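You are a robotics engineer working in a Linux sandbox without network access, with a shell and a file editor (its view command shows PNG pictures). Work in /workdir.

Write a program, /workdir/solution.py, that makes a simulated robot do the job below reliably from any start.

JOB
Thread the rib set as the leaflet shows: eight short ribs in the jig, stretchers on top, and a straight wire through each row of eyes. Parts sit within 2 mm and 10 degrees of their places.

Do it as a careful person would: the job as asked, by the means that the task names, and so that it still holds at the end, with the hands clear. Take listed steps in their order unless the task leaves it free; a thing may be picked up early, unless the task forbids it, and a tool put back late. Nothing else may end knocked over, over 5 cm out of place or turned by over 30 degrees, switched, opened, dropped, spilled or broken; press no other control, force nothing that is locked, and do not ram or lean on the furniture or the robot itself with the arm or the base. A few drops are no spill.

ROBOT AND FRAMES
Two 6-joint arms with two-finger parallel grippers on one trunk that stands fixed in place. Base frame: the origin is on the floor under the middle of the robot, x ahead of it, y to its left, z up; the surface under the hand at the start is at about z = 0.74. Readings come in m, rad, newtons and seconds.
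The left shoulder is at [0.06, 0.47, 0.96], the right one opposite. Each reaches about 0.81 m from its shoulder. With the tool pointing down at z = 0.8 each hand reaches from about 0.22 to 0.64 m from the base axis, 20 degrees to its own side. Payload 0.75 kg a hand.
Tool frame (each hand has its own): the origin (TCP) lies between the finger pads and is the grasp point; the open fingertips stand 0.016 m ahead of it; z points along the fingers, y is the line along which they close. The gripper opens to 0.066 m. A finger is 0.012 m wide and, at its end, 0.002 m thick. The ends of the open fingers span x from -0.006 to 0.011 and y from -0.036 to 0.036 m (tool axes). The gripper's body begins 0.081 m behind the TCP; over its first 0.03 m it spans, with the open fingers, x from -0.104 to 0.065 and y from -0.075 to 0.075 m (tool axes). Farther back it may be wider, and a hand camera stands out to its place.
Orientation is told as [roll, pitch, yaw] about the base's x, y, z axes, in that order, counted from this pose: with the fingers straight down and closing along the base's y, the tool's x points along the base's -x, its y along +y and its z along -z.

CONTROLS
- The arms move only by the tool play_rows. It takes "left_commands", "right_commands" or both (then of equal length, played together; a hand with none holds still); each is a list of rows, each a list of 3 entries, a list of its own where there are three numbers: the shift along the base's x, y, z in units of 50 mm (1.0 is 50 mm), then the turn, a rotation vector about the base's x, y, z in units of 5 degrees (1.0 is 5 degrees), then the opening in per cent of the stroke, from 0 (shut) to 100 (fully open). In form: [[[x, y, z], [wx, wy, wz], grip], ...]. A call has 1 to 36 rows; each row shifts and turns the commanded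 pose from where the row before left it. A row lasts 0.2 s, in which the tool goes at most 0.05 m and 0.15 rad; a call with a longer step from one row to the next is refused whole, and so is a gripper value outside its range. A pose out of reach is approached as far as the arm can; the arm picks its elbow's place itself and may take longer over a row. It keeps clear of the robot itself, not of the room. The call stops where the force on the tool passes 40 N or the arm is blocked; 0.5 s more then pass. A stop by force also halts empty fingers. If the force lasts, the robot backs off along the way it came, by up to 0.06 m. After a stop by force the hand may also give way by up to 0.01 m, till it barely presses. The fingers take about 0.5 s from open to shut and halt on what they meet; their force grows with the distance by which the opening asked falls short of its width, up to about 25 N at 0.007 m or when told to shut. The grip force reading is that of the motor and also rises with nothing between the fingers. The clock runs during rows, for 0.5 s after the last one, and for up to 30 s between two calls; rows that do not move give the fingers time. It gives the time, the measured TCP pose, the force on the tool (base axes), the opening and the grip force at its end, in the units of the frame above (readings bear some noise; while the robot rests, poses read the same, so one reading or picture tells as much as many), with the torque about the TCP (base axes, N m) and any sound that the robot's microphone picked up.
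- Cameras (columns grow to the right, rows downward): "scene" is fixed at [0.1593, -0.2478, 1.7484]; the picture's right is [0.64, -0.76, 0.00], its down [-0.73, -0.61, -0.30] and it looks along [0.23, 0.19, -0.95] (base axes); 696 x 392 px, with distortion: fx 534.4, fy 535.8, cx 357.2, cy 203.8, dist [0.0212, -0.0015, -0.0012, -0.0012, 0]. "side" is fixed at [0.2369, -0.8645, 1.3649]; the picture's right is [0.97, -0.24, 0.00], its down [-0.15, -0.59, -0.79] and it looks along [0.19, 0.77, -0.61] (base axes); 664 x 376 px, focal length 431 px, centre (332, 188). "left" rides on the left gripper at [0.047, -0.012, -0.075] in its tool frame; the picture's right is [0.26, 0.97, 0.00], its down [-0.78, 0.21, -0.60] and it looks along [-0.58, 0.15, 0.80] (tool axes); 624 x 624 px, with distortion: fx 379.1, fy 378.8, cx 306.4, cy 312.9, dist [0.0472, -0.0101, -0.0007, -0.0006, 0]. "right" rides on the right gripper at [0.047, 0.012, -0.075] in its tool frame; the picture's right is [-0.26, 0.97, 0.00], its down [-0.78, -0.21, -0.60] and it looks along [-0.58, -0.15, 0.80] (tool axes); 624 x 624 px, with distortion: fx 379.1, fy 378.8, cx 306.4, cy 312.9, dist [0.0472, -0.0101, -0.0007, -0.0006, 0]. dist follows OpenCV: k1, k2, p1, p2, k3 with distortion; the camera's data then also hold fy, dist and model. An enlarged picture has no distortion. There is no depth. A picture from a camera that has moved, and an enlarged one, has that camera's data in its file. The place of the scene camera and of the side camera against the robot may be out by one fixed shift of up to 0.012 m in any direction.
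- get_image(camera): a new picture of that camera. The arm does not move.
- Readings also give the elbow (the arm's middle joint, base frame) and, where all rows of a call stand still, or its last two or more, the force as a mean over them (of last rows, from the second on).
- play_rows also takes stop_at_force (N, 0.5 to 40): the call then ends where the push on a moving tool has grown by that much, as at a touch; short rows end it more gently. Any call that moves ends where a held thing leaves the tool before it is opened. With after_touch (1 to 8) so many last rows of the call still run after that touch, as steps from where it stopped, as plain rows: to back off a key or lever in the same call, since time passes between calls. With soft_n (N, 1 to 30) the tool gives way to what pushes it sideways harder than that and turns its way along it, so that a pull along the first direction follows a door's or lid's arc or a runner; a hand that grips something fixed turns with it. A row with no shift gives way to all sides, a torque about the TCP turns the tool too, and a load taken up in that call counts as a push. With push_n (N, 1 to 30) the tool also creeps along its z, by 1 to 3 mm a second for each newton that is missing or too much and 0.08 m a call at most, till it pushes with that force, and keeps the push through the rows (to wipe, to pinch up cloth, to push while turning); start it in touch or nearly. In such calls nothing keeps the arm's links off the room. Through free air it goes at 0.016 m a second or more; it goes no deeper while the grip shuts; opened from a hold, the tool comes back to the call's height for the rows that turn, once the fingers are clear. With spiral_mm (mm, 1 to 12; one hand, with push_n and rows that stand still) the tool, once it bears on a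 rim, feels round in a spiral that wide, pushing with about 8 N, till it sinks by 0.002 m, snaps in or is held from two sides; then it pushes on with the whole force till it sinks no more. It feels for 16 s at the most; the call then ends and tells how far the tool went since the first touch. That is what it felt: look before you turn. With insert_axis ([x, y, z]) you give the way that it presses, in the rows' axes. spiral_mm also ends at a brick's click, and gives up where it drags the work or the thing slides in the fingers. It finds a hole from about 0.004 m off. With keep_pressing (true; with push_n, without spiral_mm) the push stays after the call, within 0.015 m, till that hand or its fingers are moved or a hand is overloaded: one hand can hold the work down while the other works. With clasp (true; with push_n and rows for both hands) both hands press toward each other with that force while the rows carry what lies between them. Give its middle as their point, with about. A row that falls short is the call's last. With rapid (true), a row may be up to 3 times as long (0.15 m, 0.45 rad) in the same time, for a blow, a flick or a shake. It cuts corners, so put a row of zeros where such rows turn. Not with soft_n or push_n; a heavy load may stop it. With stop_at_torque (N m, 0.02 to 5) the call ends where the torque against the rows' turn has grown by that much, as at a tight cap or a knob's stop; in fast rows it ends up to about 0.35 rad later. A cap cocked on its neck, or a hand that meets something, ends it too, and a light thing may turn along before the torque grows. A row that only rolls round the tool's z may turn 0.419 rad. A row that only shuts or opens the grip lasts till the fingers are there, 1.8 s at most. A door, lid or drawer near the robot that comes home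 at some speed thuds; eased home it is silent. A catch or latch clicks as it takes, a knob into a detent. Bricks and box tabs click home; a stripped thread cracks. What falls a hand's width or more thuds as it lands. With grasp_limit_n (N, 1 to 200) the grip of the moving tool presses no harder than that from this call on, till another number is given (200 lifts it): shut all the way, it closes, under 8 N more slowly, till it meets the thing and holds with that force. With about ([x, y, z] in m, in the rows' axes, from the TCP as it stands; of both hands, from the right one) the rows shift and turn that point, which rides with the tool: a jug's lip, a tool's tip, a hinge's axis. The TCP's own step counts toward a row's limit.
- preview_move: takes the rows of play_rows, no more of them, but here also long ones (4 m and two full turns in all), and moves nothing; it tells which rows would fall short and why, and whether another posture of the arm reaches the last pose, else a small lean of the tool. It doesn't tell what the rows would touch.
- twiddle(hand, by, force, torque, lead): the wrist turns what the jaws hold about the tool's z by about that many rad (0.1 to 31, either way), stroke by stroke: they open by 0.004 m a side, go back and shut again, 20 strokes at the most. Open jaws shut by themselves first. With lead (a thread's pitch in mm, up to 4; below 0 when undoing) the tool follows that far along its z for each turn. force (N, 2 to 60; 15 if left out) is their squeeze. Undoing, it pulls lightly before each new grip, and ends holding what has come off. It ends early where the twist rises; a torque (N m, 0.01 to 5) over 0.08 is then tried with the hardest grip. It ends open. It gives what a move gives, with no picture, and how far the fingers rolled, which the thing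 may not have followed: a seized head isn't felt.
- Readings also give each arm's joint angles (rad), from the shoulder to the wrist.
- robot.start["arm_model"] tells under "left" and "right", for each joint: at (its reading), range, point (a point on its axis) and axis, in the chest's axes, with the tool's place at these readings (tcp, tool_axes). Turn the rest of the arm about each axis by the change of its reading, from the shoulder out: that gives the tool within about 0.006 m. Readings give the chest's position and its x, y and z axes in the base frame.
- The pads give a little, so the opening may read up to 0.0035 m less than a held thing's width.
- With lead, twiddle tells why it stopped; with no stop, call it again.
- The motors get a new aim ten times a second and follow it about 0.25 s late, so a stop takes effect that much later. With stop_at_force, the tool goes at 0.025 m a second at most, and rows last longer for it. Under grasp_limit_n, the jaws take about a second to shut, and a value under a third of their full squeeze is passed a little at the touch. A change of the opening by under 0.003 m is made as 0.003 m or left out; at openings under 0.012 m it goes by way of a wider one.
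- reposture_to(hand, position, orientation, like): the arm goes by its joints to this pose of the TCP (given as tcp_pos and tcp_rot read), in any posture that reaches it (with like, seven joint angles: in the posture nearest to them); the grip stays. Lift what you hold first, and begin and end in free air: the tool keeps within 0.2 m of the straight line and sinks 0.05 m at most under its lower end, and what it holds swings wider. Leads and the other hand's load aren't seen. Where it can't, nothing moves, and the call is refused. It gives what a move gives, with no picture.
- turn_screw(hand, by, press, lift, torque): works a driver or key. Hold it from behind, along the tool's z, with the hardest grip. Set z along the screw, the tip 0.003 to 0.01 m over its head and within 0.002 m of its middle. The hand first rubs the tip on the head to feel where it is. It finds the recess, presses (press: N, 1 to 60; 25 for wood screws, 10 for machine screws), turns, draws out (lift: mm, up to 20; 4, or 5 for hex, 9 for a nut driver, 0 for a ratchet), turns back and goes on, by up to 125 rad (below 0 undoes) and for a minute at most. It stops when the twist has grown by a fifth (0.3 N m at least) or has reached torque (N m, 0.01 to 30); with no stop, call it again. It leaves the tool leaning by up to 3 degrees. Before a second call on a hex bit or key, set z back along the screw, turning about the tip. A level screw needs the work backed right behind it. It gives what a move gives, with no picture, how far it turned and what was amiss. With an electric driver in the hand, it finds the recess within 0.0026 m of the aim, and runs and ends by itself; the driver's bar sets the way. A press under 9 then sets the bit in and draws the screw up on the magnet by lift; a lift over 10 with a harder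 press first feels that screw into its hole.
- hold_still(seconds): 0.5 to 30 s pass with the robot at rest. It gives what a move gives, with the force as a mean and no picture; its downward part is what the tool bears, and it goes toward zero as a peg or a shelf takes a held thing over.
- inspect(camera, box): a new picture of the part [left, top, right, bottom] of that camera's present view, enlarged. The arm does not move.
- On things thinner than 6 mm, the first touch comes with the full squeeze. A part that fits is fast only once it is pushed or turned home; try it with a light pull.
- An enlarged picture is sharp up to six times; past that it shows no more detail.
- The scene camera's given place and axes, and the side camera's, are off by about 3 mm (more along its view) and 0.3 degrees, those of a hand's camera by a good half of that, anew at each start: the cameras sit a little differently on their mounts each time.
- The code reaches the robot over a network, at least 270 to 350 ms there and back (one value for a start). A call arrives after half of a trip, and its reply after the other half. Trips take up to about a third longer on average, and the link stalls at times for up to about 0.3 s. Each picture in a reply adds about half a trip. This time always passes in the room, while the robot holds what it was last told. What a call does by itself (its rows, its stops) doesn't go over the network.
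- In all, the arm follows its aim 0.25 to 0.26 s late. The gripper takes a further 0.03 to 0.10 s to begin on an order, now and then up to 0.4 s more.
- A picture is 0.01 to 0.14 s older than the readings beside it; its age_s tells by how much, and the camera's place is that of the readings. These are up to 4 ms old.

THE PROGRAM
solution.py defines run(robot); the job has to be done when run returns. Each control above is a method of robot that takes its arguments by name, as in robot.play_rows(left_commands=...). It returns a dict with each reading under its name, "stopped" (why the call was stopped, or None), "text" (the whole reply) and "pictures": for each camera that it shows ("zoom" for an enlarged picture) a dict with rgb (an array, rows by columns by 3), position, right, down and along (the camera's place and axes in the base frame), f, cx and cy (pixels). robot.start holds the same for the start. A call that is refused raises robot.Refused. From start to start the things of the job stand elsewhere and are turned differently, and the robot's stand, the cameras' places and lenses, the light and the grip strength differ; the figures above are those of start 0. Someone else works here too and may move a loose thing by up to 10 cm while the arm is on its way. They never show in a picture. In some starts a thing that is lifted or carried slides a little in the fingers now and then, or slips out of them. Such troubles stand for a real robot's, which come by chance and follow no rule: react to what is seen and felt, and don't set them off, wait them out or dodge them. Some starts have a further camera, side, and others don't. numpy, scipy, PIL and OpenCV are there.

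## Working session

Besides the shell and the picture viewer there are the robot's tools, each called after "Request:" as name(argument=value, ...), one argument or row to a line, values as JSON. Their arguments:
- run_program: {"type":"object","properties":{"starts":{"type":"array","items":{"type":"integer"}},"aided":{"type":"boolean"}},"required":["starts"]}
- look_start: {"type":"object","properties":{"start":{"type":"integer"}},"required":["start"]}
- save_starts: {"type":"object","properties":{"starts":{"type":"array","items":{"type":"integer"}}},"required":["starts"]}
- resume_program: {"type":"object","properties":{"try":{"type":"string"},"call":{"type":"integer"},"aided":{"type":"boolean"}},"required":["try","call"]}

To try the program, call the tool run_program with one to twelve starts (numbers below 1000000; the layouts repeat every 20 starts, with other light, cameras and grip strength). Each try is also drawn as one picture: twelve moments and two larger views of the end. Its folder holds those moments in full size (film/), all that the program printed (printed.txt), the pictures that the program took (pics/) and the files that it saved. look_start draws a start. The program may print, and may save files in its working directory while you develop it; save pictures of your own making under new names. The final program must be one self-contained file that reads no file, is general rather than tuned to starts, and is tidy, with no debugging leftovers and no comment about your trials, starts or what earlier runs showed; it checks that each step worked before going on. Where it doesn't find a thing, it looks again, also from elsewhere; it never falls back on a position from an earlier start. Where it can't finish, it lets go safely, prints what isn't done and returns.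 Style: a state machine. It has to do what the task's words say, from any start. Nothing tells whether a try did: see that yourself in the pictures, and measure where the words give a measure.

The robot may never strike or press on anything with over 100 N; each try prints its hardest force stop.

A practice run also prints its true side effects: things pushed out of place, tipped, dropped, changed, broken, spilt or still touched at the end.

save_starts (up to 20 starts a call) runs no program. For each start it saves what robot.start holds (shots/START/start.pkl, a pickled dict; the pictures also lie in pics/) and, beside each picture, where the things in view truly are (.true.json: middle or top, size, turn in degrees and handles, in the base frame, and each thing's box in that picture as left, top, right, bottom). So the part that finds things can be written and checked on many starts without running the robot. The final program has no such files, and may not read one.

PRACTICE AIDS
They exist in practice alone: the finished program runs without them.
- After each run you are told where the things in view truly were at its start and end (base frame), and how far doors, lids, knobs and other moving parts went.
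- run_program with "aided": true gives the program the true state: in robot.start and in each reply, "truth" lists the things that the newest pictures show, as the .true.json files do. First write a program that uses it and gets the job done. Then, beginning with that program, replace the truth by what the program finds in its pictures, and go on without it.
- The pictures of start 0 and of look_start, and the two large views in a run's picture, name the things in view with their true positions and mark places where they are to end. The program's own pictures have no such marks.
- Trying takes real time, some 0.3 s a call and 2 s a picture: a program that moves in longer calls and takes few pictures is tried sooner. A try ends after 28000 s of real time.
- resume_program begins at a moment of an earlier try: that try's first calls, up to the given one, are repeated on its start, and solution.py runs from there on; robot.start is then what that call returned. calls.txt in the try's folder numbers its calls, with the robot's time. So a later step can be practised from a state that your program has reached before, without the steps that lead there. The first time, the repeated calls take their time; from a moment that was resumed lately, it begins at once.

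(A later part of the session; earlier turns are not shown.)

```bash
cd /workdir && cat src/p1_shapes.py src/p2_vision.py
```

```text
"""Threads the rib set: eight ribs into the jig, then a wire through each row of eyes.

Lengths are in mm and poses are 4 x 4 matrices.  The hand cameras fit edge models of the jig, the holders and the
parts; from these fits the program learns how far each arm's readings lie from the truth, and from its own moves how
far each arm trails its command.  The class Job at the end is the state machine.
"""
import contextlib
import functools
import itertools

import cv2
import numpy as np
from scipy.linalg import block_diag, cho_factor, cho_solve, eigh
from scipy.ndimage import gaussian_filter1d, maximum_filter1d
from scipy.optimize import linear_sum_assignment
from scipy.spatial import ConvexHull
from scipy.spatial.transform import Rotation


# ---------------------------------------------------------------------------------------------------------- poses

def pose(rot=None, at=(0, 0, 0)):
    out = np.eye(4)
    if rot is not None:
        out[:3, :3] = rot
    out[:3, 3] = at
    return out


def shift(x=0, y=0, z=0):
    return pose(None, (x, y, z))


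def spin(axis, rad):
    """The rotation about the axis 0, 1 or 2."""
    out, a, b = np.eye(3), (axis + 1) % 3, (axis + 2) % 3
    out[a, a] = out[b, b] = np.cos(rad)
    out[b, a], out[a, b] = np.sin(rad), -np.sin(rad)
    return out


def turn(axis, degrees):
    return pose(spin("xyz".index(axis), np.radians(degrees)))


def inverse(t):
    return pose(t[:3, :3].T, -t[:3, :3].T @ t[:3, 3])


def apply(t, points):
    return np.asarray(points, float) @ t[:3, :3].T + t[:3, 3]


def rotvec(rot):
    return Rotation.from_matrix(rot).as_rotvec()


def from_twist(x):
    return pose(Rotation.from_rotvec(x[3:]).as_matrix(), x[:3])


def to_twist(t):
    return np.r_[t[:3, 3], rotvec(t[:3, :3])]


def adjoint(t):
    """Carries a small twist from a pose's own frame to the frame that it is given in."""
    out = block_diag(t[:3, :3], t[:3, :3])
    out[:3, 3:] = np.cross(t[:3, 3], t[:3, :3].T).T
    return out


def spread(mm, rad):
    """The covariance of a twist with these standard deviations."""
    return np.diag(np.r_[np.ones(3) * mm, np.ones(3) * rad] ** 2)


def carry(t, cov):
    return adjoint(t) @ cov @ adjoint(t).T


# --------------------------------------------------------------------------------------------------------- shapes
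# The jig and the holders have their origin on the table under their middle, and x along the parts that they hold.
# A rib has its origin on the rod's axis at the joint, x toward the top eye and z toward the stretcher.

TABLE = 740.5
JIG_SLOTS = (3.5 - np.arange(8)) * 22.0         # from the left to the right
RACK_SLOTS = (3.5 - np.arange(8)) * 24.0
WIRE_SLOTS = (18.0, -18.0)
JIG_SEAT, RACK_SEAT, WIRE_SEAT = 21.45, 20.7, 17.9
COMBS = ((135.0, 26.46), (-115.0, 32.0))        # x and top of the comb for the top eyes and for the stretcher eyes
COMB_END, GROOVE_DEPTH = 96.0, 5.75
RIB_TIP, RIB_EYE, STRETCHER_EYE, STRETCHER_HEIGHT = -144.8, 135.0, -115.3, 5.45
WIRE_END, WIRE_RADIUS = 110.0, 0.6
PAD_MIDDLE, FINGER_END = 3.5, 16.7              # along the tool's x and z
FINGER_THICKNESS, FINGER_SLOPE = 1.74, 24.1     # at its end, and of its outer face in degrees

NOTHING, PLATE, COMB, FINGER, WOOD, ROD, MASK = range(7)     # stuffs; a mask covers edges but has none


class Shape:
    """A set of convex solids, each given by its corners and its stuff."""

    def __init__(self, solids):
        self.solids, self.base, edges = [], solids[0][1], []
        for corners, stuff in solids:
            corners = np.asarray(corners, float)
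            planes = ConvexHull(corners).equations
            planes = planes[np.unique(np.round(planes, 4) + 0.0, axis=0, return_index=True)[1]]
            touching = np.abs(corners @ planes[:, :3].T + planes[:, 3]) < 1e-4
            for a, b in itertools.combinations(range(len(planes)), 2):
                both = corners[touching[:, a] & touching[:, b]]
                if len(both) > 1 and stuff != MASK:
                    along = both @ np.cross(planes[a, :3], planes[b, :3])
                    edges.append((both[along.argmin()], both[along.argmax()]))
            self.solids.append((corners, planes, stuff))
        self.edges = np.array(edges)


def block(x0, x1, y0, y1, z0, z1, lead=0, cut=(0, 0, 0, 0)):
    """The corners of a box whose four sides are cut back by `cut` over the top `lead` of its height."""
    layers = [(z0, (0, 0, 0, 0)), (z1, cut)] + [(z1 - lead, (0, 0, 0, 0))] * (lead > 0)
    return [(x, y, z) for z, (a, b, c, d) in layers for x in (x0 + a, x1 - b) for y in (y0 + c, y1 - d)]


def rod(x0, x1, z, radius):
    angles = (np.arange(8) + 0.5) * np.pi / 4
    return [(x, 1.03 * radius * np.cos(a), z + 1.03 * radius * np.sin(a)) for x in (x0, x1) for a in angles]


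def eye(x, z):
    return [(x + 3.22 * np.cos(a), y, z + 3.22 * np.sin(a)) for y in (-1.17, 1.17) for a in np.arange(12) * np.pi / 6]


def teeth(slots, half_slot, half_length):
    """The stretches of a rail that its slots leave standing."""
    slots = np.sort(slots)
    return list(zip(np.r_[-half_length, slots + half_slot], np.r_[slots - half_slot, half_length]))


def rib_mask(y, z, way=1):
    """Covers a rib in a slot, so that its holder is fitted alike with and without it."""
    parts = block(RIB_TIP, 138.3, -1.9, 1.9, -2, 3.3), block(-119, 6, -1.9, 1.9, 2, 8.8)
    return [(np.array(part) * (way, 1, 1) + (0, y, z), MASK) for part in parts]


def jig_shape():
    solids = [(block(-159.8, 159.8, -104.9, 104.9, 0, 5.4), PLATE),
              (block(-154, -145.25, -COMB_END, COMB_END, 5.4, 26.46, 4, (0, 3, 0, 0)), COMB)]
    for x, top in COMBS:
        solids.append((block(x - 11, x + 11, -COMB_END, COMB_END, 5.4, 17.5), COMB))
        for a, b in teeth(JIG_SLOTS, 1.79, COMB_END):
            solids += [(block(x - 11, x - 0.87, a, b, 17.5, top, 4, (0, 2.2, 2.47, 2.47)), COMB),
                       (block(x + 0.87, x + 11, a, b, 17.5, top, 4, (2.2, 0, 2.47, 2.47)), COMB),
                       (block(x - 0.87, x + 0.87, a, b, 17.5, top - GROOVE_DEPTH), COMB)]
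        solids += [(block(x - 11, x - 5, y - 1.79, y + 1.79, 17.5, 19.9), COMB) for y in JIG_SLOTS]
    solids += [(block(138.47, 146, y - 1.79, y + 1.79, 17.5, 26.46, 4, (3, 0, 0, 0)), COMB) for y in JIG_SLOTS]
    return Shape(solids + [part for y in JIG_SLOTS for part in rib_mask(y, JIG_SEAT)])


def rack_shape():
    solids = [(block(-150, 150, -102.5, 102.5, 0, 7.8), WOOD)]
    for x in (-90, 90):
        solids.append((block(x - 5, x + 5, -94, 94, 7.8, 19.2), WOOD))
        solids += [(block(x - 5, x + 5, a, b, 19.2, 28.1, 1.2, (0, 0, 0.85, 0.85)), WOOD)
                   for a, b in teeth(RACK_SLOTS, 1.8, 94)]
    return Shape(solids + [part for y in RACK_SLOTS for way in (1, -1) for part in rib_mask(y, RACK_SEAT, way)])


def wire_rack_shape():
    solids = [(block(-115, 115, -37.5, 37.5, 0, 7.6), WOOD)]
    for x in (-70, 70):
        solids.append((block(x - 4, x + 4, -28, 28, 7.6, 17.2), WOOD))
        solids += [(block(x - 4, x + 4, a, b, 17.2, 19.7, 1.3, (0, 0, 1.1, 1.1)), WOOD)
                   for a, b in teeth(WIRE_SLOTS, 1, 28)]
    return Shape(solids + [(block(-WIRE_END, WIRE_END, y - 1, y + 1, 17.2, 18.8), MASK) for y in WIRE_SLOTS])


def finger_solids(width, stuff, margin=0.0):
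    outline = [(x, y, FINGER_END + margin) for x in (-1.42 - margin, 8.52 + margin)
               for y in (-margin, FINGER_THICKNESS + margin)]
    outline += [(x, y, -28.3) for x in (-17.4 - margin, 17.25 + margin) for y in (4.6 - margin, 21.9 + margin)]
    return [([(x, side * (width / 2 + y), z) for x, y, z in outline], stuff) for side in (-1, 1)]


def knuckle_solids(width):
    outline = ((17, -26), (23.5, -38), (26.5, -48), (26.5, -70), (-28, -70), (-17, -26))
    return [([(x, side * (width / 2 + y), z) for x, z in outline for y in ((16 - z) * 0.085, 34)], MASK)
            for side in (-1, 1)]


@functools.lru_cache(None)
def hand_mask(width):
    return Shape(finger_solids(width, MASK, 0.7) + knuckle_solids(width))


RIB = Shape([(rod(-141, 132.1, 0, 1.5), ROD), (rod(-112.4, -5.85, STRETCHER_HEIGHT, 1.27), ROD),
             (eye(RIB_EYE, 0), MASK), (eye(STRETCHER_EYE, STRETCHER_HEIGHT), MASK),
             (rod(RIB_TIP, -141, 0, 1.45), MASK), (block(-5.85, 5.63, -1.64, 1.64, -1.85, 7.63), MASK)])
RIB_MASK = Shape(rib_mask(0, 0))
WIRE_MASK = Shape([(block(-WIRE_END, WIRE_END, -1, 1, -0.7, 0.9), MASK)])
COMB_MASK = Shape([(block(x - 11, x + 11, -COMB_END, COMB_END, 5.4, top), MASK) for x, top in COMBS])


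# --------------------------------------------------------------------------------------------------------- vision

class View:
    """A picture with its camera.  `hidden` lists the shapes, with their poses to the camera, that cover parts of it."""

    def __init__(self, picture, place=None, hidden=()):
        self.rgb = np.asarray(picture["rgb"])
        self.height, self.width = self.rgb.shape[:2]
        self.f = np.array([picture["f"], picture.get("fy") or picture["f"]], float)
        self.centre = np.array([picture["cx"], picture["cy"]], float)
        self.dist = np.zeros(5) if picture.get("dist") is None else np.array(picture["dist"], float)
        self.place = self.stated_place(picture) if place is None else place
        self.hidden = list(hidden)
        self.tone = np.log(cv2.GaussianBlur(self.rgb.astype(np.float32), (0, 0), 0.7) + 60)
        self.arm = self.joints = None

    @staticmethod
    def stated_place(picture):
        axes = np.array([picture["right"], picture["down"], picture["along"]], float).T
        return pose(Rotation.from_matrix(axes).as_matrix(), np.array(picture["position"]) * 1000)

    def project(self, points):
        x, y = np.moveaxis(points[..., :2] / np.maximum(points[..., 2:], 1e-3), -1, 0)
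        r = np.minimum(x * x + y * y, 2.5)
        k1, k2, p1, p2, k3 = self.dist
        x, y, gain = np.clip(x, -5, 5), np.clip(y, -5, 5), 1 + r * (k1 + r * (k2 + r * k3))
        bent = [x * gain + 2 * p1 * x * y + p2 * (r + 2 * x * x), y * gain + p1 * (r + 2 * y * y) + 2 * p2 * x * y]
        return np.stack(bent, -1) * self.f + self.centre

    def inside(self, pixels, margin=3):
        return ((pixels > margin) & (pixels < (self.width - 1 - margin, self.height - 1 - margin))).all(-1)

    def shows(self, points, others=()):
        """Which of the points, given to the camera, are in the picture and not covered."""
        points = np.reshape(points, (-1, 3))
        depth = cast(self.hidden + list(others), points / np.maximum(points[:, 2:], 1e-3))[0]
        return (points[:, 2] > 15) & self.inside(self.project(points)) & (depth > points[:, 2] - 0.3)

    def motion(self, points, normals):
        """How far each point moves along its normal in the picture for a twist in the camera's frame."""
        pull = np.c_[normals, -(normals * points[:, :2]).sum(1) / points[:, 2]] * (self.f[0] / points[:, 2:])
        return np.c_[pull, np.cross(points, pull)]

    def across(self, pixels, normals, reach):
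        """The tones along each normal, from -reach to reach pixels."""
        offsets, along = np.arange(-reach, reach + 1), normals[:, ::-1] * (1, -1)
        return sum(sample(self.tone, (pixels + k * along)[:, None] + offsets[:, None] * normals[:, None])
                   for k in (-2, 0, 2)) / 3


def sample(image, pixels):
    pixels = pixels.astype(np.float32)
    return cv2.remap(image, pixels[..., 0], pixels[..., 1], cv2.INTER_LINEAR, borderMode=cv2.BORDER_REPLICATE)


def cast(scene, rays):
    """The depth, normal and stuff of the first solid that each ray (x, y, 1) meets."""
    depth, normal, stuff = np.full(len(rays), np.inf), np.zeros((len(rays), 3)), np.zeros(len(rays), int)
    for shape, place in scene:
        origin, local = inverse(place)[:3, 3], rays @ place[:3, :3]
        for corners, planes, what in shape.solids:
            seen = apply(place, corners)
            near = np.arange(len(rays) if seen[:, 2].max() > 1 else 0)
            if seen[:, 2].min() > 1:
                flat = seen[:, :2] / seen[:, 2:]
                (x0, y0), (x1, y1) = flat.min(0), flat.max(0)
                near = np.flatnonzero((rays[:, 0] >= x0) & (rays[:, 0] <= x1) & (rays[:, 1] >= y0) & (rays[:, 1] <= y1))
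            if len(near):
                slope = local[near] @ planes[:, :3].T
                slope[slope == 0] = 1e-12
                meet = -(planes[:, :3] @ origin + planes[:, 3]) / slope
                entries = np.where(slope < 0, meet, -np.inf)
                entry = entries.max(1)
                hit = (entry < np.where(slope > 0, meet, np.inf).min(1)) & (entry > 0) & (entry < depth[near])
                near = near[hit]
                depth[near], normal[near], stuff[near] = entry[hit], planes[entries[hit].argmax(1), :3], what
    return depth, normal, stuff


AGAINST_WOOD = np.array([1.6, 0.4, -1])     # a measure of light in which a grey gleam on a rod counts as dark


def edge_tables():
    """For each pair of stuffs: the change of tone across their edge where it is known, and whether to use the edge."""
    change, usable = np.zeros((7, 7, 3)), np.ones((7, 7), bool)
    lighter, warmer = np.ones(3) / 3 ** 0.5, np.array([2, -1, -1]) / 6 ** 0.5
    for dark in (ROD, FINGER):
        change[dark], change[:, dark] = lighter, -lighter
    change[NOTHING, WOOD], change[WOOD, NOTHING] = warmer, -warmer
    change[ROD, WOOD], change[WOOD, ROD] = AGAINST_WOOD, -AGAINST_WOOD
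    usable[MASK] = usable[:, MASK] = usable[FINGER, FINGER] = usable[ROD, ROD] = False
    return change, usable


TONE_CHANGE, USABLE = edge_tables()


class Edges:
    """Points on those edges of a shape that a view should show."""

    def __init__(self, view, shape, place, others, gap=7):
        self.view = view
        a, b = apply(place, shape.edges[:, 0]), apply(place, shape.edges[:, 1])
        low, high = np.zeros(len(a)), np.ones(len(a))
        (left, top), (right, bottom) = -view.centre / view.f, ((view.width, view.height) - view.centre) / view.f
        for plane in ((0, 0, 1, -15), (1, 0, -left, 0), (-1, 0, right, 0), (0, 1, -top, 0), (0, -1, bottom, 0)):
            da, db = a @ plane[:3] + plane[3], b @ plane[:3] + plane[3]
            cross = da / np.where(da == db, 1e-9, da - db)
            low, high = np.where(da < 0, np.maximum(low, cross), low), np.where(db < 0, np.minimum(high, cross), high)
            high[(da < 0) & (db < 0)] = -1
        a, b = (a + (b - a) * low[:, None])[high > low], (a + (b - a) * high[:, None])[high > low]
        span = (b[:, :2] / b[:, 2:] - a[:, :2] / a[:, 2:]) * view.f[0]
        length = np.linalg.norm(span, axis=1)
        count = np.where(length > 4, np.maximum(1, length // gap), 0).astype(int)
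        i = np.repeat(np.arange(len(a)), count)
        part = (np.arange(len(i)) - np.repeat(np.cumsum(count) - count, count) + 0.5) / count[i]
        part = part * a[i, 2] / (part * a[i, 2] + (1 - part) * b[i, 2])
        points, normals = a[i] + (b - a)[i] * part[:, None], span[i, ::-1] * (-1, 1) / length[i, None]
        aside = np.c_[normals, np.zeros(len(i))] / view.f[0]
        at_foot = (shape.base == PLATE) & (np.abs(apply(inverse(place), points)[:, 2]) < 1e-6)
        margin = np.where(at_foot, 6, 1.5)[:, None]     # the thin plate's lower edge blurs into its upper one
        rays = np.concatenate([points / points[:, 2:] + aside * step for step in (-margin, -0.02, 0.02, margin)])
        depth, face, stuff = cast([(shape, place), *others, *view.hidden], rays)
        depth, face, stuff = depth.reshape(4, -1), face.reshape(4, -1, 3), stuff.reshape(4, -1)
        alike, flat = stuff[:-1] == stuff[1:], np.abs(face[:-1] - face[1:]).sum(2) < 0.3
        keep = (np.abs(depth[1:3].min(0) - points[:, 2]) < 0.5) & alike[0] & alike[2]
        keep &= (~alike[1] & ~at_foot) | (flat[0] & ~flat[1] & flat[2])
        keep &= USABLE[stuff[1], stuff[2]] & view.inside(view.project(points))
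        self.points, self.normals = apply(inverse(place), points[keep]), normals[keep]
        self.pixels, self.stuff = view.project(points[keep]), stuff[1:3, keep]

    def __len__(self):
        return len(self.points)

    def strength(self, reach):
        """How much of an edge of the right kind there is at each offset from -reach - 1 to reach + 1."""
        tones = self.view.across(self.pixels, self.normals, reach + 2)
        step, wanted = tones[:, 2:] - tones[:, :-2], TONE_CHANGE[self.stuff[0], self.stuff[1]]
        signed = np.einsum("ijk,ik->ij", step, wanted)
        return np.where(wanted.any(1)[:, None], signed, np.linalg.norm(step, axis=2)) / 1.73


class Ridges:
    """Points on the axis of a wire where a view should show it, as a thin bright line."""

    def __init__(self, view, shape, place, others, stations=np.arange(3 - WIRE_END, WIRE_END - 2)):
        points = np.outer(stations, (1, 0, 0))
        self.shown = view.shows(apply(place, points), others)
        self.view, self.points = view, points[self.shown]
        seen = apply(place, self.points)
        self.pixels = view.project(seen)
        along = view.project(seen + place[:3, 0]) - self.pixels
        self.normals = along[:, ::-1] * (-1, 1) / np.linalg.norm(along, axis=1, keepdims=True)
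        self.flank = np.minimum(np.rint(WIRE_RADIUS * view.f[0] / seen[:, 2] + 1.5), 12).astype(int)

    def __len__(self):
        return len(self.points)

    def strength(self, reach):
        """How much brighter than both its flanks each offset from -reach - 1 to reach + 1 is."""
        light = self.view.across(self.pixels, self.normals, reach + 13) @ (-0.5, 0, 1.5)     # steel is bluer than wood
        rows, at = np.arange(len(light))[:, None], np.arange(12, 2 * reach + 15)
        flanks = [light[rows, at + way * self.flank[:, None]] for way in (-1, 1)]
        return light[:, at] - np.maximum(*flanks)


def wire_end(view, place, way, others):
    """How far a wire's end at this side reaches past where `place` has it, or None if the view doesn't show that."""
    past = np.arange(-30, 30, 0.25)
    line = Ridges(view, None, place, others, way * (WIRE_END + past))
    if len(line) < 40:
        return None
    past, bright = past[line.shown], line.strength(1).max(1)
    last = np.cumsum(np.minimum(bright, 0.14) - 0.07).argmax()
    clear = 10 < last < len(past) - 10 and past[last + 10] - past[last - 10] < 5.5
    return past[last] - 0.4 if clear else None


def joint_gap(view, place, others):
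    """How far along a rib its joint, a gap in the dark rod, lies from where `place` has it; None if it doesn't show."""
    past, pattern = np.arange(-40, 40, 0.25), np.r_[[-1 / 32] * 16, [1 / 46] * 46, [-1 / 32] * 16]
    points = apply(place, np.outer(past, (1, 0, 0)))
    tones, shown = sample(view.tone, view.project(points)[None])[0], view.shows(points, others)
    if shown.sum() < 100:
        return None
    odd = np.minimum(np.linalg.norm(tones - np.median(tones[shown], 0), axis=1) / 0.4, 1)
    score = np.nan_to_num(np.convolve(np.where(shown, odd, np.nan), pattern, "valid"))
    return past[score.argmax()] + (len(pattern) - 1) / 8 if score.max() > 0.5 else None


def dark_band(view, place, stations, others):
    """How much darker than both its sides a band along a rib is, and how wide it is."""
    points, offsets = apply(place, np.outer(stations, (1, 0, 0))), np.arange(-5, 9.1, 0.5)
    up = np.cross(points, place[:3, 0])
    up *= np.sign(up @ place[:3, 2])[:, None] / np.linalg.norm(up, axis=1, keepdims=True)
    grid = points + offsets[:, None, None] * up
    shown = view.shows(grid, others).reshape(len(offsets), -1).all(0)
    if shown.sum() < 5:
        return np.nan, np.nan
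    tones = np.median(sample(view.tone, view.project(grid))[:, shown], axis=1)
    light = tones @ AGAINST_WOOD
    ground = min(light[:6].max(), light[-6:].max())
    depth = max(ground - light.min(), 1e-3)
    return depth, 0.5 * np.clip(4 * (ground - light) / depth - 1.2, 0, 1).sum()


def summits(strength):
    middle = strength[:, 1:-1]
    return np.where((middle > strength[:, :-2]) & (middle >= strength[:, 2:]), middle, 0)


def candidates(strength, reach):
    """The offsets of the four strongest peaks on each line, and how much each can be trusted."""
    peaks, rows = summits(strength), np.arange(len(strength))[:, None]
    order = np.argsort(-peaks, 1)[:, :4]
    a, b, c = (strength[rows, order + k] for k in range(3))
    fine = np.clip(0.5 * (a - c) / np.minimum(a - 2 * b + c, -1e-6), -0.5, 0.5)
    return order - reach + fine, np.clip((peaks[rows, order] - 0.012) / 0.04, 0, 1)


def search(strength, motion, reach, rng):
    """The unit-normal step that lays the points on the strongest peaks, by a cross-entropy search."""
    chosen = rng.permutation(len(motion))[:400]
    score = np.sqrt(np.clip((summits(strength[chosen]) - 0.012) / 0.12, 0, 1)).astype(np.float32)
    motion, offsets = motion[chosen].astype(np.float32), np.arange(2 * reach + 1)
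    pool = rng.normal(size=(2500, 6)) * 1.3
    for blur in np.geomspace(max(reach / 6, 1.5), 1.2, 7):
        soft = (score[:, None] * np.exp(-0.5 * ((offsets[:, None] - offsets) / blur) ** 2).astype(np.float32)).max(2)
        soft -= 0.7 * soft.mean(1, keepdims=True)
        soft[:, [0, -1]] = 0
        at = np.clip(np.rint(pool.astype(np.float32) @ motion.T).astype(int) + reach, 0, 2 * reach)
        value = soft.ravel()[at + np.arange(len(soft)) * len(offsets)].mean(1) - 0.002 * (pool ** 2).sum(1)
        best = pool[np.argsort(-value)[:40]]
        step = np.linalg.cholesky(np.linalg.inv(motion.T @ motion / len(motion) / (0.45 * blur) ** 2 + 4 * np.eye(6)))
        pool = np.r_[best, np.repeat(best, 20, 0) + rng.normal(size=(800, 6)) @ step.T]
    return best[0]


class Fit:
    """Fits a shape to one or more views, from a guess of its pose with a covariance in the shape's own frame.

    `sights` pairs each view with the pose of the guess's frame to its camera.  `share` is the part of the expected
    edges that was found, and `weakest` that part among the edges that fix the worst-supported direction.
    """

    TRUST = 1.5     # in one edge point, per square pixel

    def __init__(self, shape, sights, guess, cov, others=(), kind=Edges, seed=0):
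        self.shape, self.sights, self.others, self.kind = shape, sights, others, kind
        self.pose, self.info, self.count, self.share, self.weakest = guess, np.zeros((6, 6)), 0, 0.0, 0.0
        rng, prior = np.random.default_rng(seed), np.linalg.inv(cov)
        for scale in (1, 0.3):
            marks, root = self.marks(), np.linalg.cholesky(cov) * scale
            if not marks:
                return
            motion = self.motion(marks) @ root
            reach = int(min(70, 3.2 * np.percentile(np.linalg.norm(motion, axis=1), 85)))
            if reach > 3:
                strength = np.concatenate([part.strength(reach + 2) for part, _ in marks])
                self.pose = self.pose @ from_twist(root @ search(strength, motion, reach + 2, rng))
        for reach in (5, 3):
            marks = self.marks()
            if not marks:
                return
            offsets, trust = candidates(np.concatenate([part.strength(reach) for part, _ in marks]), reach)
            for width in np.maximum(np.array([0.6, 0.45, 0.33, 0.25, 0.2]) * reach, 1):
                miss = offsets - self.moved(marks)[:, None]
                weight = trust / (1 + (miss / width) ** 2) ** 2
                miss, weight = miss[np.arange(len(miss)), weight.argmax(1)], weight.max(1)
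                motion = self.motion(marks)
                self.info = self.TRUST * motion.T @ (motion * weight[:, None])
                pull = self.TRUST * motion.T @ (weight * miss) - prior @ to_twist(inverse(guess) @ self.pose)
                self.pose = self.pose @ from_twist(np.linalg.solve(self.info + prior, pull))
        self.count, self.share = len(weight), weight.mean()
        self.weakest = eigh(self.info + prior, self.TRUST * motion.T @ motion + prior, eigvals_only=True)[0]

    def marks(self):
        marks = [(self.kind(view, self.shape, frame @ self.pose, [(s, frame @ t) for s, t in self.others]), frame)
                 for view, frame in self.sights]
        return [(part, frame) for part, frame in marks if len(part) > 3]

    def motion(self, marks):
        return np.concatenate([part.view.motion(apply(frame @ self.pose, part.points), part.normals)
                               @ adjoint(frame @ self.pose) for part, frame in marks])

    def moved(self, marks):
        return np.concatenate([((part.view.project(apply(frame @ self.pose, part.points)) - part.pixels)
                                * part.normals).sum(1) for part, frame in marks])


class ColourMap:
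    """The table from above, as several views show it: how much each cell looks like table, wood or bare metal."""

    CELL, CORNER, SIZE = 4.0, np.array([130.0, -680.0]), (160, 330)
    TINTS = {"table": (0.0, 0.0), "wood": (0.62, -0.2), "metal": (0.33, 0.24)}      # red and blue, against the table

    def __init__(self, views):
        cells = self.CORNER + self.CELL * np.stack(np.indices(self.SIZE), -1)
        ground = np.dstack([cells, np.full(self.SIZE, TABLE + 7)])
        self.votes = {name: np.zeros(self.SIZE, np.float32) for name in self.TINTS}
        total = np.full(self.SIZE, 0.3, np.float32)
        for view in views:
            points = apply(inverse(view.place), ground)
            colour = np.log(sample(cv2.blur(view.rgb, (3, 3)), view.project(points)) + 4.0)
            tint, light = colour[..., [0, 2]] - colour[..., [1]], colour[..., 1]
            seen = view.shows(points).reshape(self.SIZE)
            green = seen & (tint[..., 0] < -0.18) & (tint[..., 1] < -0.08) & (light > 3.8)
            if green.sum() < 200:
                continue
            tint, light = tint - np.median(tint[green], 0), light - np.median(light[green])
            away = np.stack([np.linalg.norm(tint - centre, axis=-1) for centre in self.TINTS.values()])
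            seen &= (away.min(0) < 0.25) & (light > np.where(away.argmin(0) == 2, -0.1, -0.6))
            for k, name in enumerate(self.TINTS):
                self.votes[name] += seen & (away.argmin(0) == k)
            total += seen
        for name in self.TINTS:
            self.votes[name] /= total

    def find(self, tint, half_length, half_width):
        """The best place for a board of this tint and size with table around it, and its score up to 1."""
        radius = int((np.hypot(half_length, half_width) + 30) / self.CELL)
        grid = self.CELL * (np.stack(np.indices((2 * radius + 1,) * 2), -1) - radius)
        inner = 2 * self.votes[tint] - sum(self.votes.values())
        outer = self.votes["table"] - self.votes[tint]
        best = (-1, None)
        for angle in np.arange(-90, 90, 2.5):
            beyond = (np.abs(grid @ turn("z", angle)[:2, :2]) - (half_length, half_width)).max(-1)
            score = sum(0.5 * cv2.filter2D(votes, -1, (part / part.sum()).astype(np.float32), borderType=0)
                        for votes, part in ((inner, beyond < -2), (outer, (beyond > 2) & (beyond < 26))))
            if score.max() > best[0]:
                x, y = self.CORNER + self.CELL * np.array(np.unravel_index(score.argmax(), self.SIZE))
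                best = (float(score.max()), shift(x, y, TABLE) @ turn("z", angle))
        return best
```

```bash
cd /workdir && cat src/p3_arm.py src/p4_parts.py
```

```text
# ----------------------------------------------------------------------------------------------------------- arms

DOWN = pose(np.diag([-1.0, 1, -1]))         # the tool at roll, pitch and yaw zero
UPPER_ARM, FOREARM, HAND = np.array([59.55, 0, 300]), 300.0, 199.75
JOINT_LOW, JOINT_HIGH = np.array([-2.9, -1.7, 0.5, -2.9, 0.2, -2.95]), np.array([2.9, 1.19, 2.9, 2.9, 2.1, 2.95])
STROKE, FULL_SQUEEZE = 66.0, 200
FINGERTIPS = [(0, y, FINGER_END) for y in (-36, 36)]
GRIPPER_BODY = [(x, y, -81) for x in (-104, 65) for y in (-75, 75)]
ATTITUDES = [turn("z", yaw) @ turn("x", roll) @ turn("y", lean) @ DOWN
             for yaw in range(0, 360, 30) for roll in (-20, 0, 20) for lean in (0, 15, 30, 45)]
PLATFORM_EDGE, PLATFORM_TOP = 186.0, 833.0  # the robot's own, between the shoulders


def line(start, goal):
    step = rotvec(start[:3, :3].T @ goal[:3, :3])
    return [pose(start[:3, :3] @ Rotation.from_rotvec(step * s).as_matrix(), (1 - s) * start[:3, 3] + s * goal[:3, 3])
            for s in np.linspace(0, 1, 9)]


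class Trouble(Exception):
    """A step did not go as planned."""


class Servo:
    """A Kalman filter for how far the joints rest from their aims: sag, an unknown start and friction."""

    START, FRICTION, LOADED = slice(5, 11), slice(11, 17), 17
    LEAST_STEP = np.array([0.7, 1.2, 1.6, 1.3, 1.8, 1.6]) / 1000    # for which a joint is worth moving

    def __init__(self):
        self.state = np.r_[15, 7, 12, 5, 7, np.zeros(6), 4.5, 13, 7, 2.2, 2.3, 4.7, 9] / 1000
        self.cov = np.diag(np.r_[[0.005] * 5, np.zeros(6), 0.3 * self.state[11:]] ** 2)

    def terms(self, joints, ways, tool, jacobian):
        """The joints' distance from their aims per unit of the state, after they have moved in these ways."""
        terms = np.zeros((6, len(self.state)))
        reach = np.array([np.cos(joints[0]), np.sin(joints[0]), 0]) @ tool[:3, 2]
        terms[1, 0] = np.sin(joints[1] + 0.196)
        terms[1, 1] = terms[2, 2] = np.sin(joints[1] + joints[2])
        terms[2, 3], terms[3:5, 4] = reach, -jacobian[2, 3:5] / HAND
        terms[:, self.FRICTION] = -np.diag(ways)
        terms[1, self.LOADED] = -ways[1] * (terms[1, :2] @ (0.88, 0.41) - 1)
        terms[:, self.START] = np.linalg.solve(jacobian, block_diag(np.eye(3), tool[:3, :3]))
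        return terms

    def restart(self, tool, jacobian, doubt):
        slack = block_diag(np.eye(3), tool[:3, :3].T) @ jacobian * self.state[self.FRICTION] * doubt
        self.state[self.START], self.cov[self.START], self.cov[:, self.START] = 0, 0, 0
        self.cov[self.START, self.START] = slack @ slack.T + spread(1.5 * doubt, 0.003 * doubt)

    def learn(self, terms, lag, moved):
        self.cov[self.START, self.START] += spread(0, 0.001)
        for row, value, noise in zip(terms[moved], lag[moved], 2.5 * self.LEAST_STEP[moved]):
            miss, gain = value - row @ self.state, self.cov @ row
            variance = max(row @ gain + noise ** 2, miss ** 2 / 9)
            self.state += gain * miss / variance
            self.cov -= np.outer(gain, gain) / variance


class Arm:
    """One arm with its camera.  Its poses are those of its own readings."""

    def __init__(self, robot, name):
        self.robot, self.name, self.side = robot, name, 1 if name == "left" else -1
        self.shoulder = np.array([60.0, 470 * self.side, 960])
        axes = [[0.256 * self.side, -0.776, -0.577], [0.967, 0.206 * self.side, 0.152 * self.side], [0, -0.597, 0.802]]
        self.mount = pose(Rotation.from_matrix(axes).as_matrix(), (47.2, -12.5 * self.side, -74.9))
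        self.servo, self.load, self.mate, self.squeeze, self.calibrated = Servo(), None, None, FULL_SQUEEZE, False
        self.read(robot.start)
        self.opening = self.width
        self.rebase(1)

    def read(self, reply):
        rot = Rotation.from_euler("xyz", reply[self.name + "_tcp_rot"]).as_matrix()
        self.tool = pose(rot, 1000 * np.array(reply[self.name + "_tcp_pos"])) @ DOWN
        self.joints = self.solve(self.tool)
        self.width = 1000 * reply[self.name + "_gripper_width"]

    def chain(self, q):
        """The tool's pose and its Jacobian at these joint angles."""
        rot, at, axes, points = np.eye(3), self.shoulder, [], []
        for axis, angle, link in zip((2, 1, 1, 2, 1, 2), q, (0, UPPER_ARM, (0, 0, FOREARM), 0, 0, (0, 0, HAND))):
            axes.append(rot[:, axis])
            points.append(at)
            rot = rot @ spin(axis, angle)
            at = at + rot @ (np.zeros(3) + link)
        return pose(rot, at), np.r_[np.cross(axes, at - np.array(points)).T, np.array(axes).T]

    def solve(self, tool):
        """The joint angles for a pose, with the elbow up; out of reach, the elbow's angle falls below its limit."""
        wrist = tool[:3, 3] - HAND * tool[:3, 2] - self.shoulder
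        upper, crank = np.linalg.norm(UPPER_ARM), np.arctan2(UPPER_ARM[0], UPPER_ARM[2])
        cosine = (wrist @ wrist - upper ** 2 - FOREARM ** 2) / (2 * upper * FOREARM)
        bend = np.arccos(np.clip(cosine, -1, 1)) - max(cosine - 1, 0)
        waist = np.arctan2(wrist[1], wrist[0])
        lift = np.arctan2(np.hypot(*wrist[:2]), wrist[2]) - crank
        lift -= np.arctan2(FOREARM * np.sin(bend), upper + FOREARM * np.cos(bend))
        rest = (spin(2, waist) @ spin(1, lift + bend + crank)).T @ tool[:3, :3]
        return np.array([waist, lift, bend + crank, np.arctan2(rest[1, 2], rest[0, 2]),
                         np.arccos(np.clip(rest[2, 2], -1, 1)), np.arctan2(rest[2, 1], -rest[2, 0])])

    def room(self, *tools):
        """How far the joints stay from their limits at these poses, in rad."""
        joints = np.array([self.solve(tool) for tool in tools])
        return np.minimum(joints - JOINT_LOW, (JOINT_HIGH - joints) * (1, 3, 1, 1, 1, 1)).min()

    def terms(self, joints, ways):
        return self.servo.terms(joints, ways, *self.chain(joints))

    def aim_for(self, joints, ways):
        return self.chain(joints - self.terms(joints, ways) @ self.servo.state)[0]

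    def rebase(self, doubt):
        """Starts afresh from the reading, where the commanded pose is not known."""
        self.ways = np.zeros(6)
        self.servo.restart(*self.chain(self.joints), doubt)
        self.aim = self.aim_for(self.joints, self.ways)

    def headroom(self, tool):
        """How far the hand and its load pass above the things on the table and above the robot's platform."""
        points = apply(tool, FINGERTIPS + GRIPPER_BODY + (list(self.load.ends()) if self.load else []))
        return (points[:, 2] - np.where(points[:, 0] < PLATFORM_EDGE + 30, PLATFORM_TOP + 25, TABLE + 55)).min()

    def arc(self, goal):
        """Poses along a line in joint space, raised where too low; by way of an upright hand if that has more room."""
        start, end, arcs = self.joints, self.solve(goal), []
        upright = [np.array([q[0], 0.15, 1.6, 0, 1.39, np.clip(q[3] + q[5], -2.8, 2.8)]) for q in (start, end)]
        for stops in ([start, end], [start, *upright, end]):
            tools = [self.chain(q)[0] for a, b in zip(stops, stops[1:]) for q in np.linspace(a, b, 25)]
            lifts = np.maximum([-self.headroom(tool) for tool in tools], 0)
            lifts = gaussian_filter1d(maximum_filter1d(lifts, 7), 1.5, mode="nearest")
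            arcs.append([shift(z=lift) @ tool for lift, tool in zip(lifts, tools)])
            if self.room(*arcs[-1]) > -0.05:
                break
        return max(arcs, key=lambda arc: self.room(*arc))

    def timed(self, tools, pace):
        """Joint angles, row by row, along these poses, with a gentle start and end."""
        path = np.array([self.solve(tool) for tool in tools])
        if np.abs(np.diff(path, axis=0)).max() > 1 or path[:, 2].min() < 0.35:
            raise Trouble(f"the {self.name} arm has no way to its goal")
        steps = [to_twist(inverse(a) @ b).reshape(2, 3) for a, b in zip(tools, tools[1:])]
        along = np.r_[0, np.cumsum((np.linalg.norm(steps, axis=2) / (pace, 0.11)).max(1) + 1e-6)]
        ramp = min(3.0, np.sqrt(along[-1]) + 1)
        speed = np.minimum(1, (np.arange(int(np.ceil(along[-1] + ramp))) + 0.5) / ramp)
        parts = np.r_[0, np.cumsum(speed * speed[::-1])]
        return np.array([np.interp(parts * along[-1] / parts[-1], along, angles) for angles in path.T]).T

    def rows_along(self, tools, pace):
        """Command rows along the poses, each aim led ahead of its joint by what sag and friction will take."""
        rows, path = [], self.timed(tools, pace)
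        steps = np.diff(path, axis=0)
        trend = steps * (np.abs(steps).sum() / np.maximum(np.abs(steps).sum(1, keepdims=True), 1e-9))
        for joints, self.ways in zip(path[1:], np.sign(trend) * (np.abs(trend) > Servo.LEAST_STEP)):
            aim = self.aim_for(joints, self.ways)
            move, twist = aim[:3, 3] - self.aim[:3, 3], rotvec(aim[:3, :3] @ self.aim[:3, :3].T)
            count = int(max(np.linalg.norm(move) / 49, np.linalg.norm(twist) / 0.148)) + 1
            move, degrees = np.round(move / count, 1), np.round(np.degrees(twist) / count, 2)   # the rows' resolution
            rows += [[(move / 50).tolist(), (degrees / 5).tolist(), self.percent()]] * count
            self.aim = pose(Rotation.from_rotvec(np.radians(count * degrees)).as_matrix() @ self.aim[:3, :3],
                            self.aim[:3, 3] + count * move)
        return rows

    def percent(self):
        return float(np.clip(100 * self.opening / STROKE, 0, 100))

    def play(self, rows):
        for first in range(0, len(rows), 36):
            commands = {self.name + "_commands": rows[first:first + 36]}
            reply = self.robot.play_rows(grasp_limit_n=self.squeeze, **commands)
            self.read(reply)
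            self.mate.read(reply)
            fault = reply["stopped"] or ("out of reach" if "out of reach" in reply["text"] else "")
            if self.load and (self.width < self.load.least_width or "left the tool" in fault):
                self.load, fault = None, f"the {self.load.name} has slipped out"
            if fault:
                self.rebase(2)
                raise Trouble(f"the {self.name} arm has stopped: {fault}")

    def drive(self, rows, free):
        """Plays the rows.  Only a move in free air teaches the servo model."""
        self.play(rows)
        if free:
            self.servo.learn(self.terms(self.joints, self.ways), self.joints - self.solve(self.aim), self.ways != 0)

    def move(self, *goals, pace=36.0, free=True):
        """Goes straight through the goals at `pace` mm a row."""
        legs = [line(start, goal) for start, goal in zip((self.tool, *goals), goals)]
        self.drive([row for leg in legs for row in self.rows_along(leg, pace)], free)

    def travel(self, goal, opening=None):
        """Rises clear of the table's things, sets the opening, crosses to above the goal and comes down on it."""
        arc = self.arc(goal)
        self.timed(arc, 36)
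        rows = self.rows_along(line(self.tool, arc[0]), 30) if arc[0][2, 3] > self.tool[2, 3] + 2 else []
        self.opening = self.opening if opening is None else opening
        if arc[-1][2, 3] > goal[2, 3] + 5:
            rows += self.rows_along(arc, 36) + self.rows_along(line(arc[-1], goal), 24)
        else:
            rows += self.rows_along(arc[:-1] + [goal], 36)
        self.drive(rows, True)

    def miss(self, goal):
        error = to_twist(inverse(goal) @ self.tool)
        return np.linalg.norm(error[:3]), np.linalg.norm(error[3:])

    def settle(self, goal, mm=1.3, rad=0.007):
        for _ in range(4):
            if np.all(np.less(self.miss(goal), (mm, rad))):
                break
            self.move(goal, pace=8)

    def grip(self, opening):
        self.opening = opening
        self.play([[[0, 0, 0], [0, 0, 0], self.percent()]])

    def let_go(self):
        self.load = None
        self.grip(14)
        self.squeeze = FULL_SQUEEZE
        self.move(shift(z=15) @ self.tool, pace=10)

    def set_down(self):
        """Lowers the load to just over the things on the table, and lets go."""
        height = apply(self.tool, self.load.ends())[:, 2].min() - TABLE
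        self.move(shift(z=min(35 - height, 0)) @ self.tool, pace=10, free=False)
        self.let_go()

    def view(self, picture=None):
        picture = picture or self.robot.get_image(camera=self.name)["pictures"][self.name]
        camera = inverse(self.mount)
        view = View(picture, self.tool @ self.mount, [(hand_mask(round(self.width * 2) / 2), camera)])
        view.arm, view.joints = self, self.joints
        return view

    def sees(self, tool, points):
        """Which of the points lie well within the camera's view, and between or above the open fingers."""
        points = apply(inverse(tool @ self.mount), points)
        rays = points @ self.mount[:3, :3].T
        aside = self.mount[1, 3] + rays[:, 1] / np.maximum(rays[:, 2], 1e-3) * (FINGER_END - self.mount[2, 3])
        free = (np.abs(aside) < (0 if self.load else 29)) | (rays[:, 0] > -0.3 * rays[:, 2])
        return free & (np.abs(points[:, :2]).max(1) < 0.74 * points[:, 2])

    def calibrate(self, view):
        """Finds where the camera really sits, from the open fingers in its picture."""
        view.hidden, camera = [], inverse(self.mount)
        fit = Fit(Shape(finger_solids(self.width, FINGER) + knuckle_solids(self.width)), [(view, camera)], np.eye(4),
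                  carry(self.mount, spread((1.2, 1.2, 2.5), 0.003)))
        self.calibrated = fit.share > 0.7
        if self.calibrated:
            self.mount = inverse(camera @ fit.pose)
        return self.calibrated


# ------------------------------------------------------------------------------------------------------- the atlas

class Thing:
    """The jig or a holder.  `rest` is its rough pose, and `stay` counts the places at which it has been found."""

    def __init__(self, name, shape, tint, half_size, cover=None):
        self.name, self.shape, self.tint, self.half_size = name, shape, tint, half_size
        self.bare = Shape([(corners, stuff) for corners, _, stuff in shape.solids if stuff != MASK])
        self.cover = cover or self.bare
        self.rest, self.stay, self.wander = None, 0, 0.0

    def place_by(self, colours):
        """Takes a new rough pose from a colour map, and tells whether that shows one."""
        score, rest = colours.find(self.tint, *self.half_size)
        if score > 0.45:
            self.rest, self.stay, self.wander = rest, self.stay + 1, 100.0
        return score > 0.45

    def disturb(self, mm):
        """Allows for its having slid about this far."""
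        self.wander += mm ** 2


class Sighting:
    """A thing as an arm sees it in one posture, and how the arm's unknown errors would shift it."""

    FIXED = np.r_[[0.015] * 3, [0.025] * 3, [1.0] * 3, [0.005] * 3, [1.5] * 3, [0.004] * 3]
    SMOOTH = np.r_[0.001, 0.002, 0.002, 0.003, 0.003, 0.003, [0.3] * 3, [0.001] * 3]
    SCALE = np.array([0.7, 0.4, 0.4, 0.7, 0.6, 1.2])
    SLIDE, SEAT, TABLE_HEIGHT = spread((1, 1, 0), (0, 0, 0.004)), spread(0.3, 0.001), spread((0, 0, 3), 0)

    def __init__(self, thing, arm, joints):
        tool, jacobian = arm.chain(joints)
        back = inverse(thing.rest)
        moving = np.c_[adjoint(back @ shift(*tool[:3, 3])) @ jacobian, adjoint(back @ tool)]
        self.fixed = np.c_[moving, adjoint(back @ shift(*arm.shoulder))] * self.FIXED
        self.smooth, self.posture = moving * self.SMOOTH, joints / self.SCALE
        self.arm, self.thing, self.stay, self.wander = arm, thing, thing.stay, thing.wander

    def shared(self, other):
        cov = self.TABLE_HEIGHT.copy()
        if other.arm is self.arm:
            alike = np.exp(-0.5 * np.sum((self.posture - other.posture) ** 2))
            cov += self.fixed @ other.fixed.T + alike * self.smooth @ other.smooth.T
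        if other.thing is self.thing and other.stay == self.stay:
            cov += self.SEAT + self.SLIDE * min(self.wander, other.wander)
        return cov


class Atlas:
    """A Gaussian process over all sightings: it tells where a thing stands by an arm's readings, in any posture."""

    SURE = 6.0          # the doubt up to which a hand may go close

    def __init__(self):
        self.sightings, self.cov, self.values = [], np.zeros((0, 0)), np.zeros(0)

    def links(self, sighting):
        return np.hstack([np.zeros((6, 0))] + [sighting.shared(other) for other in self.sightings])

    def expect(self, thing, arm, joints):
        """The thing's pose by this arm's readings, and its covariance in the thing's own frame."""
        sighting = Sighting(thing, arm, joints)
        links, cov = self.links(sighting), sighting.shared(sighting)
        gain = cho_solve(self.factor, links.T).T if self.sightings else links
        return thing.rest @ from_twist(gain @ self.values), cov - gain @ links.T

    def add(self, thing, arm, joints, place, cov):
        sighting = Sighting(thing, arm, joints)
        links = self.links(sighting)
        self.cov = np.block([[self.cov, links.T], [links, sighting.shared(sighting) + cov]])
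        self.values = np.r_[self.values, to_twist(inverse(thing.rest) @ place)]
        self.factor = cho_factor(self.cov)
        self.sightings.append(sighting)

    def goal(self, thing, arm, relative):
        """The reading at which the arm's tool truly has this pose in the thing's frame."""
        joints = arm.solve(thing.rest @ relative)
        for _ in range(2):
            goal = self.expect(thing, arm, joints)[0] @ relative
            joints = arm.solve(goal)
        return goal

    def hand(self, thing, arm):
        """The tool's true pose in the thing's frame."""
        return inverse(self.expect(thing, arm, arm.joints)[0]) @ arm.tool

    def doubt(self, thing, arm, joints):
        """About how many mm the thing may stand from where this arm expects it."""
        return np.sqrt(np.trace(self.expect(thing, arm, joints)[1][:3, :3]))

    def sight(self, thing, view):
        """Fits the thing in a hand's view and learns from that.  Gives the thing's pose to the camera, or None."""
        place, cov = self.expect(thing, view.arm, view.joints)
        frame, near_hand = inverse(view.place) @ place, inverse(place) @ view.arm.chain(view.joints)[0]
        unsure, fits = self.doubt(thing, view.arm, view.joints) > self.SURE, []
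        for slide in (0, 4, 8, 12) if unsure else (0, 4):
            doubt = 1.5 * cov + carry(near_hand, spread(0.4, 0.002)) + Sighting.SLIDE * slide ** 2
            fits.append(Fit(thing.shape, [(view, frame)], np.eye(4), doubt, seed=slide))
            if fits[-1].share > 0.65 + 0.1 * unsure and fits[-1].weakest > 0.45:
                break
        fit = max(fits, key=lambda fit: fit.share)
        moved = np.linalg.norm((fit.pose @ near_hand - near_hand)[:3, 3])
        least = (80, 0.62, 0.37) if unsure else (40, 0.55, 0.3 if moved > 4 else 0)
        if np.any(np.less((fit.count, fit.share, fit.weakest), least)):
            return None
        noise = np.linalg.inv(fit.info + np.linalg.inv(spread(50, 0.2))) + carry(near_hand, spread(0.12, 0.0008))
        step = to_twist(fit.pose)
        if step @ np.linalg.solve(cov + noise, step) > 30:
            thing.disturb(np.hypot(moved, step[5] / 0.004))
        self.add(thing, view.arm, view.joints, place @ fit.pose, noise)
        return frame @ fit.pose


# -------------------------------------------------------------------------------------------------------- the parts

class Part:
    """A rib or a wire.  It lies at `place` in the frame of `thing`, or a hand holds it at `in_tool`."""

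    KNOWN = spread((1, 0.5, 0.5), (0.06, 0.003, 0.003))      # the doubt of a place that has been seen before

    def __init__(self, thing, place):
        self.thing, self.place, self.in_tool, self.mishaps = thing, place, None, 0

    @classmethod
    def grip(cls, x, lean):
        """The tool's pose on a part, with the camera toward the part's -x and the wrist leaning that way."""
        return shift(x) @ turn("y", -lean) @ DOWN @ shift(-PAD_MIDDLE, 0, cls.depth - FINGER_END)

    def ends(self):
        return apply(self.in_tool, [(-self.half_length, 0, 0), (self.half_length, 0, 0)])

    def hold(self):
        """Where along the part the pads hold it."""
        return apply(inverse(self.in_tool), (PAD_MIDDLE, 0, FINGER_END - self.depth))[0]

    def pinch(self, in_tool):
        """Takes the part, which lay at this pose between the open fingers, to where closing them brings it."""
        self.in_tool = in_tool
        along, at = in_tool[:3, 0] * (1, 0, 1), apply(in_tool, (self.hold(), 0, 0)) * (1, 0, 1)
        along /= np.linalg.norm(along)
        self.in_tool = pose(np.c_[along, (0, 1, 0), np.cross(along, (0, 1, 0))], at - self.hold() * along)

    def fit(self, sights, doubt=KNOWN):
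        """Corrects the part's axis from views paired with its thing's pose, and tells whether they show the part."""
        fit = Fit(self.shape, sights, self.place, doubt, [(self.thing.bare, np.eye(4))], self.marks)
        change, seen = inverse(self.place) @ fit.pose, fit.count > 15 and fit.share > 0.4
        if seen:
            self.place = self.place @ from_twist(np.r_[change[:3, 3], np.cross((1, 0, 0), change[:3, 0])])
        return seen

    def fit_along(self, sights):
        """Corrects the place along the part, and tells whether the views show enough for that."""
        offsets = [self.offset(view, frame @ self.place, [(self.thing.cover, frame)]) for view, frame in sights]
        offsets = [offset for offset in offsets if offset is not None]
        if offsets and abs(np.mean(offsets)) > self.coarseness:
            self.place = self.place @ shift(np.mean(offsets))
        return bool(offsets)


class Rib(Part):
    name, shape, mask, marks, offset = "rib", RIB, RIB_MASK, Edges, staticmethod(joint_gap)
    half_length, depth, least_width, squeeze = -RIB_TIP, 6.0, 0.6, FULL_SQUEEZE
    coarseness, play = 1.8, spread((1, 0.3, 2), (0.04, 0.02, 0.01))     # along it in a picture, and between the pads

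    @classmethod
    def laying_grip(cls, lean):
        """Takes rod and stretcher together, which keeps the rib upright and its near end in the camera's view."""
        return cls.grip(-70 + 0.25 * lean, lean)

    @classmethod
    def find(cls, thing, seat, sights):
        """The rib that slanting views show at or near a seat, either way round, or None."""
        for way in (0, 180):
            rib = cls(thing, seat @ turn("z", way))
            if not rib.fit(sights, spread((1, 1.2, 2), (0.06, 0.015, 0.008))):
                continue
            (dark, wide), (far_dark, far_wide) = rib.bands(sights)
            if min(dark, far_dark) > 0.15 and wide > far_wide:      # the stretcher makes the near half the wider
                rib.fit_along(sights)
                return rib
        return None

    def bands(self, sights):
        """The darkness and width of the near and the far half, as a mean over the views that show both."""
        bands = [[dark_band(view, frame @ self.place, half * np.arange(10, 108, 3), [(self.thing.cover, frame)])
                  for half in (-1, 1)] for view, frame in sights]
        return np.mean([both for both in bands if np.isfinite(both).all()] or [np.zeros((2, 2))], axis=0)

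    def seated(self, slot, within=(3.5, 1.6, 2.0)):
        stations = np.array([(-100, 0, 0), (120, 0, 0)])
        misses = apply(inverse(jig_seat(slot)) @ self.place, stations) - stations
        return bool(np.all(np.abs(misses) < within))


class Wire(Part):
    """A wire goes in with its -x end ahead."""

    name, shape, mask, marks = "wire", None, WIRE_MASK, Ridges
    half_length, depth, least_width, squeeze = WIRE_END, 4.0, -1.0, 3
    coarseness, play = 0.0, spread((1, 0.15, 0.2), (0.002, 0.04, 0.001))
    HOLD = 18.0         # behind the middle, so that the wire's weight is over the comb when the fingers let go
    FED = WIRE_END + HOLD - 11      # the tip's depth in the comb when the fingers have come up to it
    PULLING_SQUEEZE = 10            # firmer than for feeding, in which the wire has to pivot between the pads
    ENTRY = [(7, 2, 3), (9, 10, -3), (13, 5, -0.7)]     # depth, dip and sway, which work the tip to the groove's floor

    @staticmethod
    def offset(view, place, others):
        for way in sorted((1, -1), key=lambda way: np.linalg.norm(apply(place, (way * WIRE_END, 0, 0)))):
            past = wire_end(view, place, way, others)
            if past is not None:
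                return way * past
        return None

    @classmethod
    def find(cls, thing, seat, sights):
        """The wire that the views show at or near a seat, or None."""
        wire = cls(thing, seat)
        found = wire.fit(sights, spread((1, 1.5, 0.8), (0.01, 0.004, 0.012))) and wire.fit_along(sights)
        return wire if found else None

    @staticmethod
    def pusher(lean, side, depth=11.0):
        """The pose at which the outer face of a shut finger stands upright against the wire's +x end."""
        face = FINGER_THICKNESS + depth * np.tan(np.radians(FINGER_SLOPE))
        return (shift(WIRE_END) @ turn("x", lean) @ turn("y", FINGER_SLOPE) @ turn("z", 90 * side) @ DOWN
                @ shift(-PAD_MIDDLE, -face * side, depth - FINGER_END))


def jig_seat(slot):
    return shift(0, JIG_SLOTS[slot], JIG_SEAT)


def wire_seat(row):
    x, top = COMBS[row]
    return shift(x, 0, top - GROOVE_DEPTH + WIRE_RADIUS) @ turn("z", -90)


def feeding(row, hold, roll, depth, rise, dip=0.0, aside=0.0):
    """The pose of a wire that is held at `hold`, with its tip `depth` into a comb and the hold `rise` over the groove.

    The tip lies on the groove's floor, or is turned `dip` under it about the pads, between which the wire can pivot.
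    """
    length = WIRE_END + hold
    return (wire_seat(row) @ shift(length + COMB_END - depth, aside, rise) @ pose(spin(1, -rise / length))
            @ turn("x", roll) @ pose(spin(1, -dip / length)) @ shift(-hold))
```

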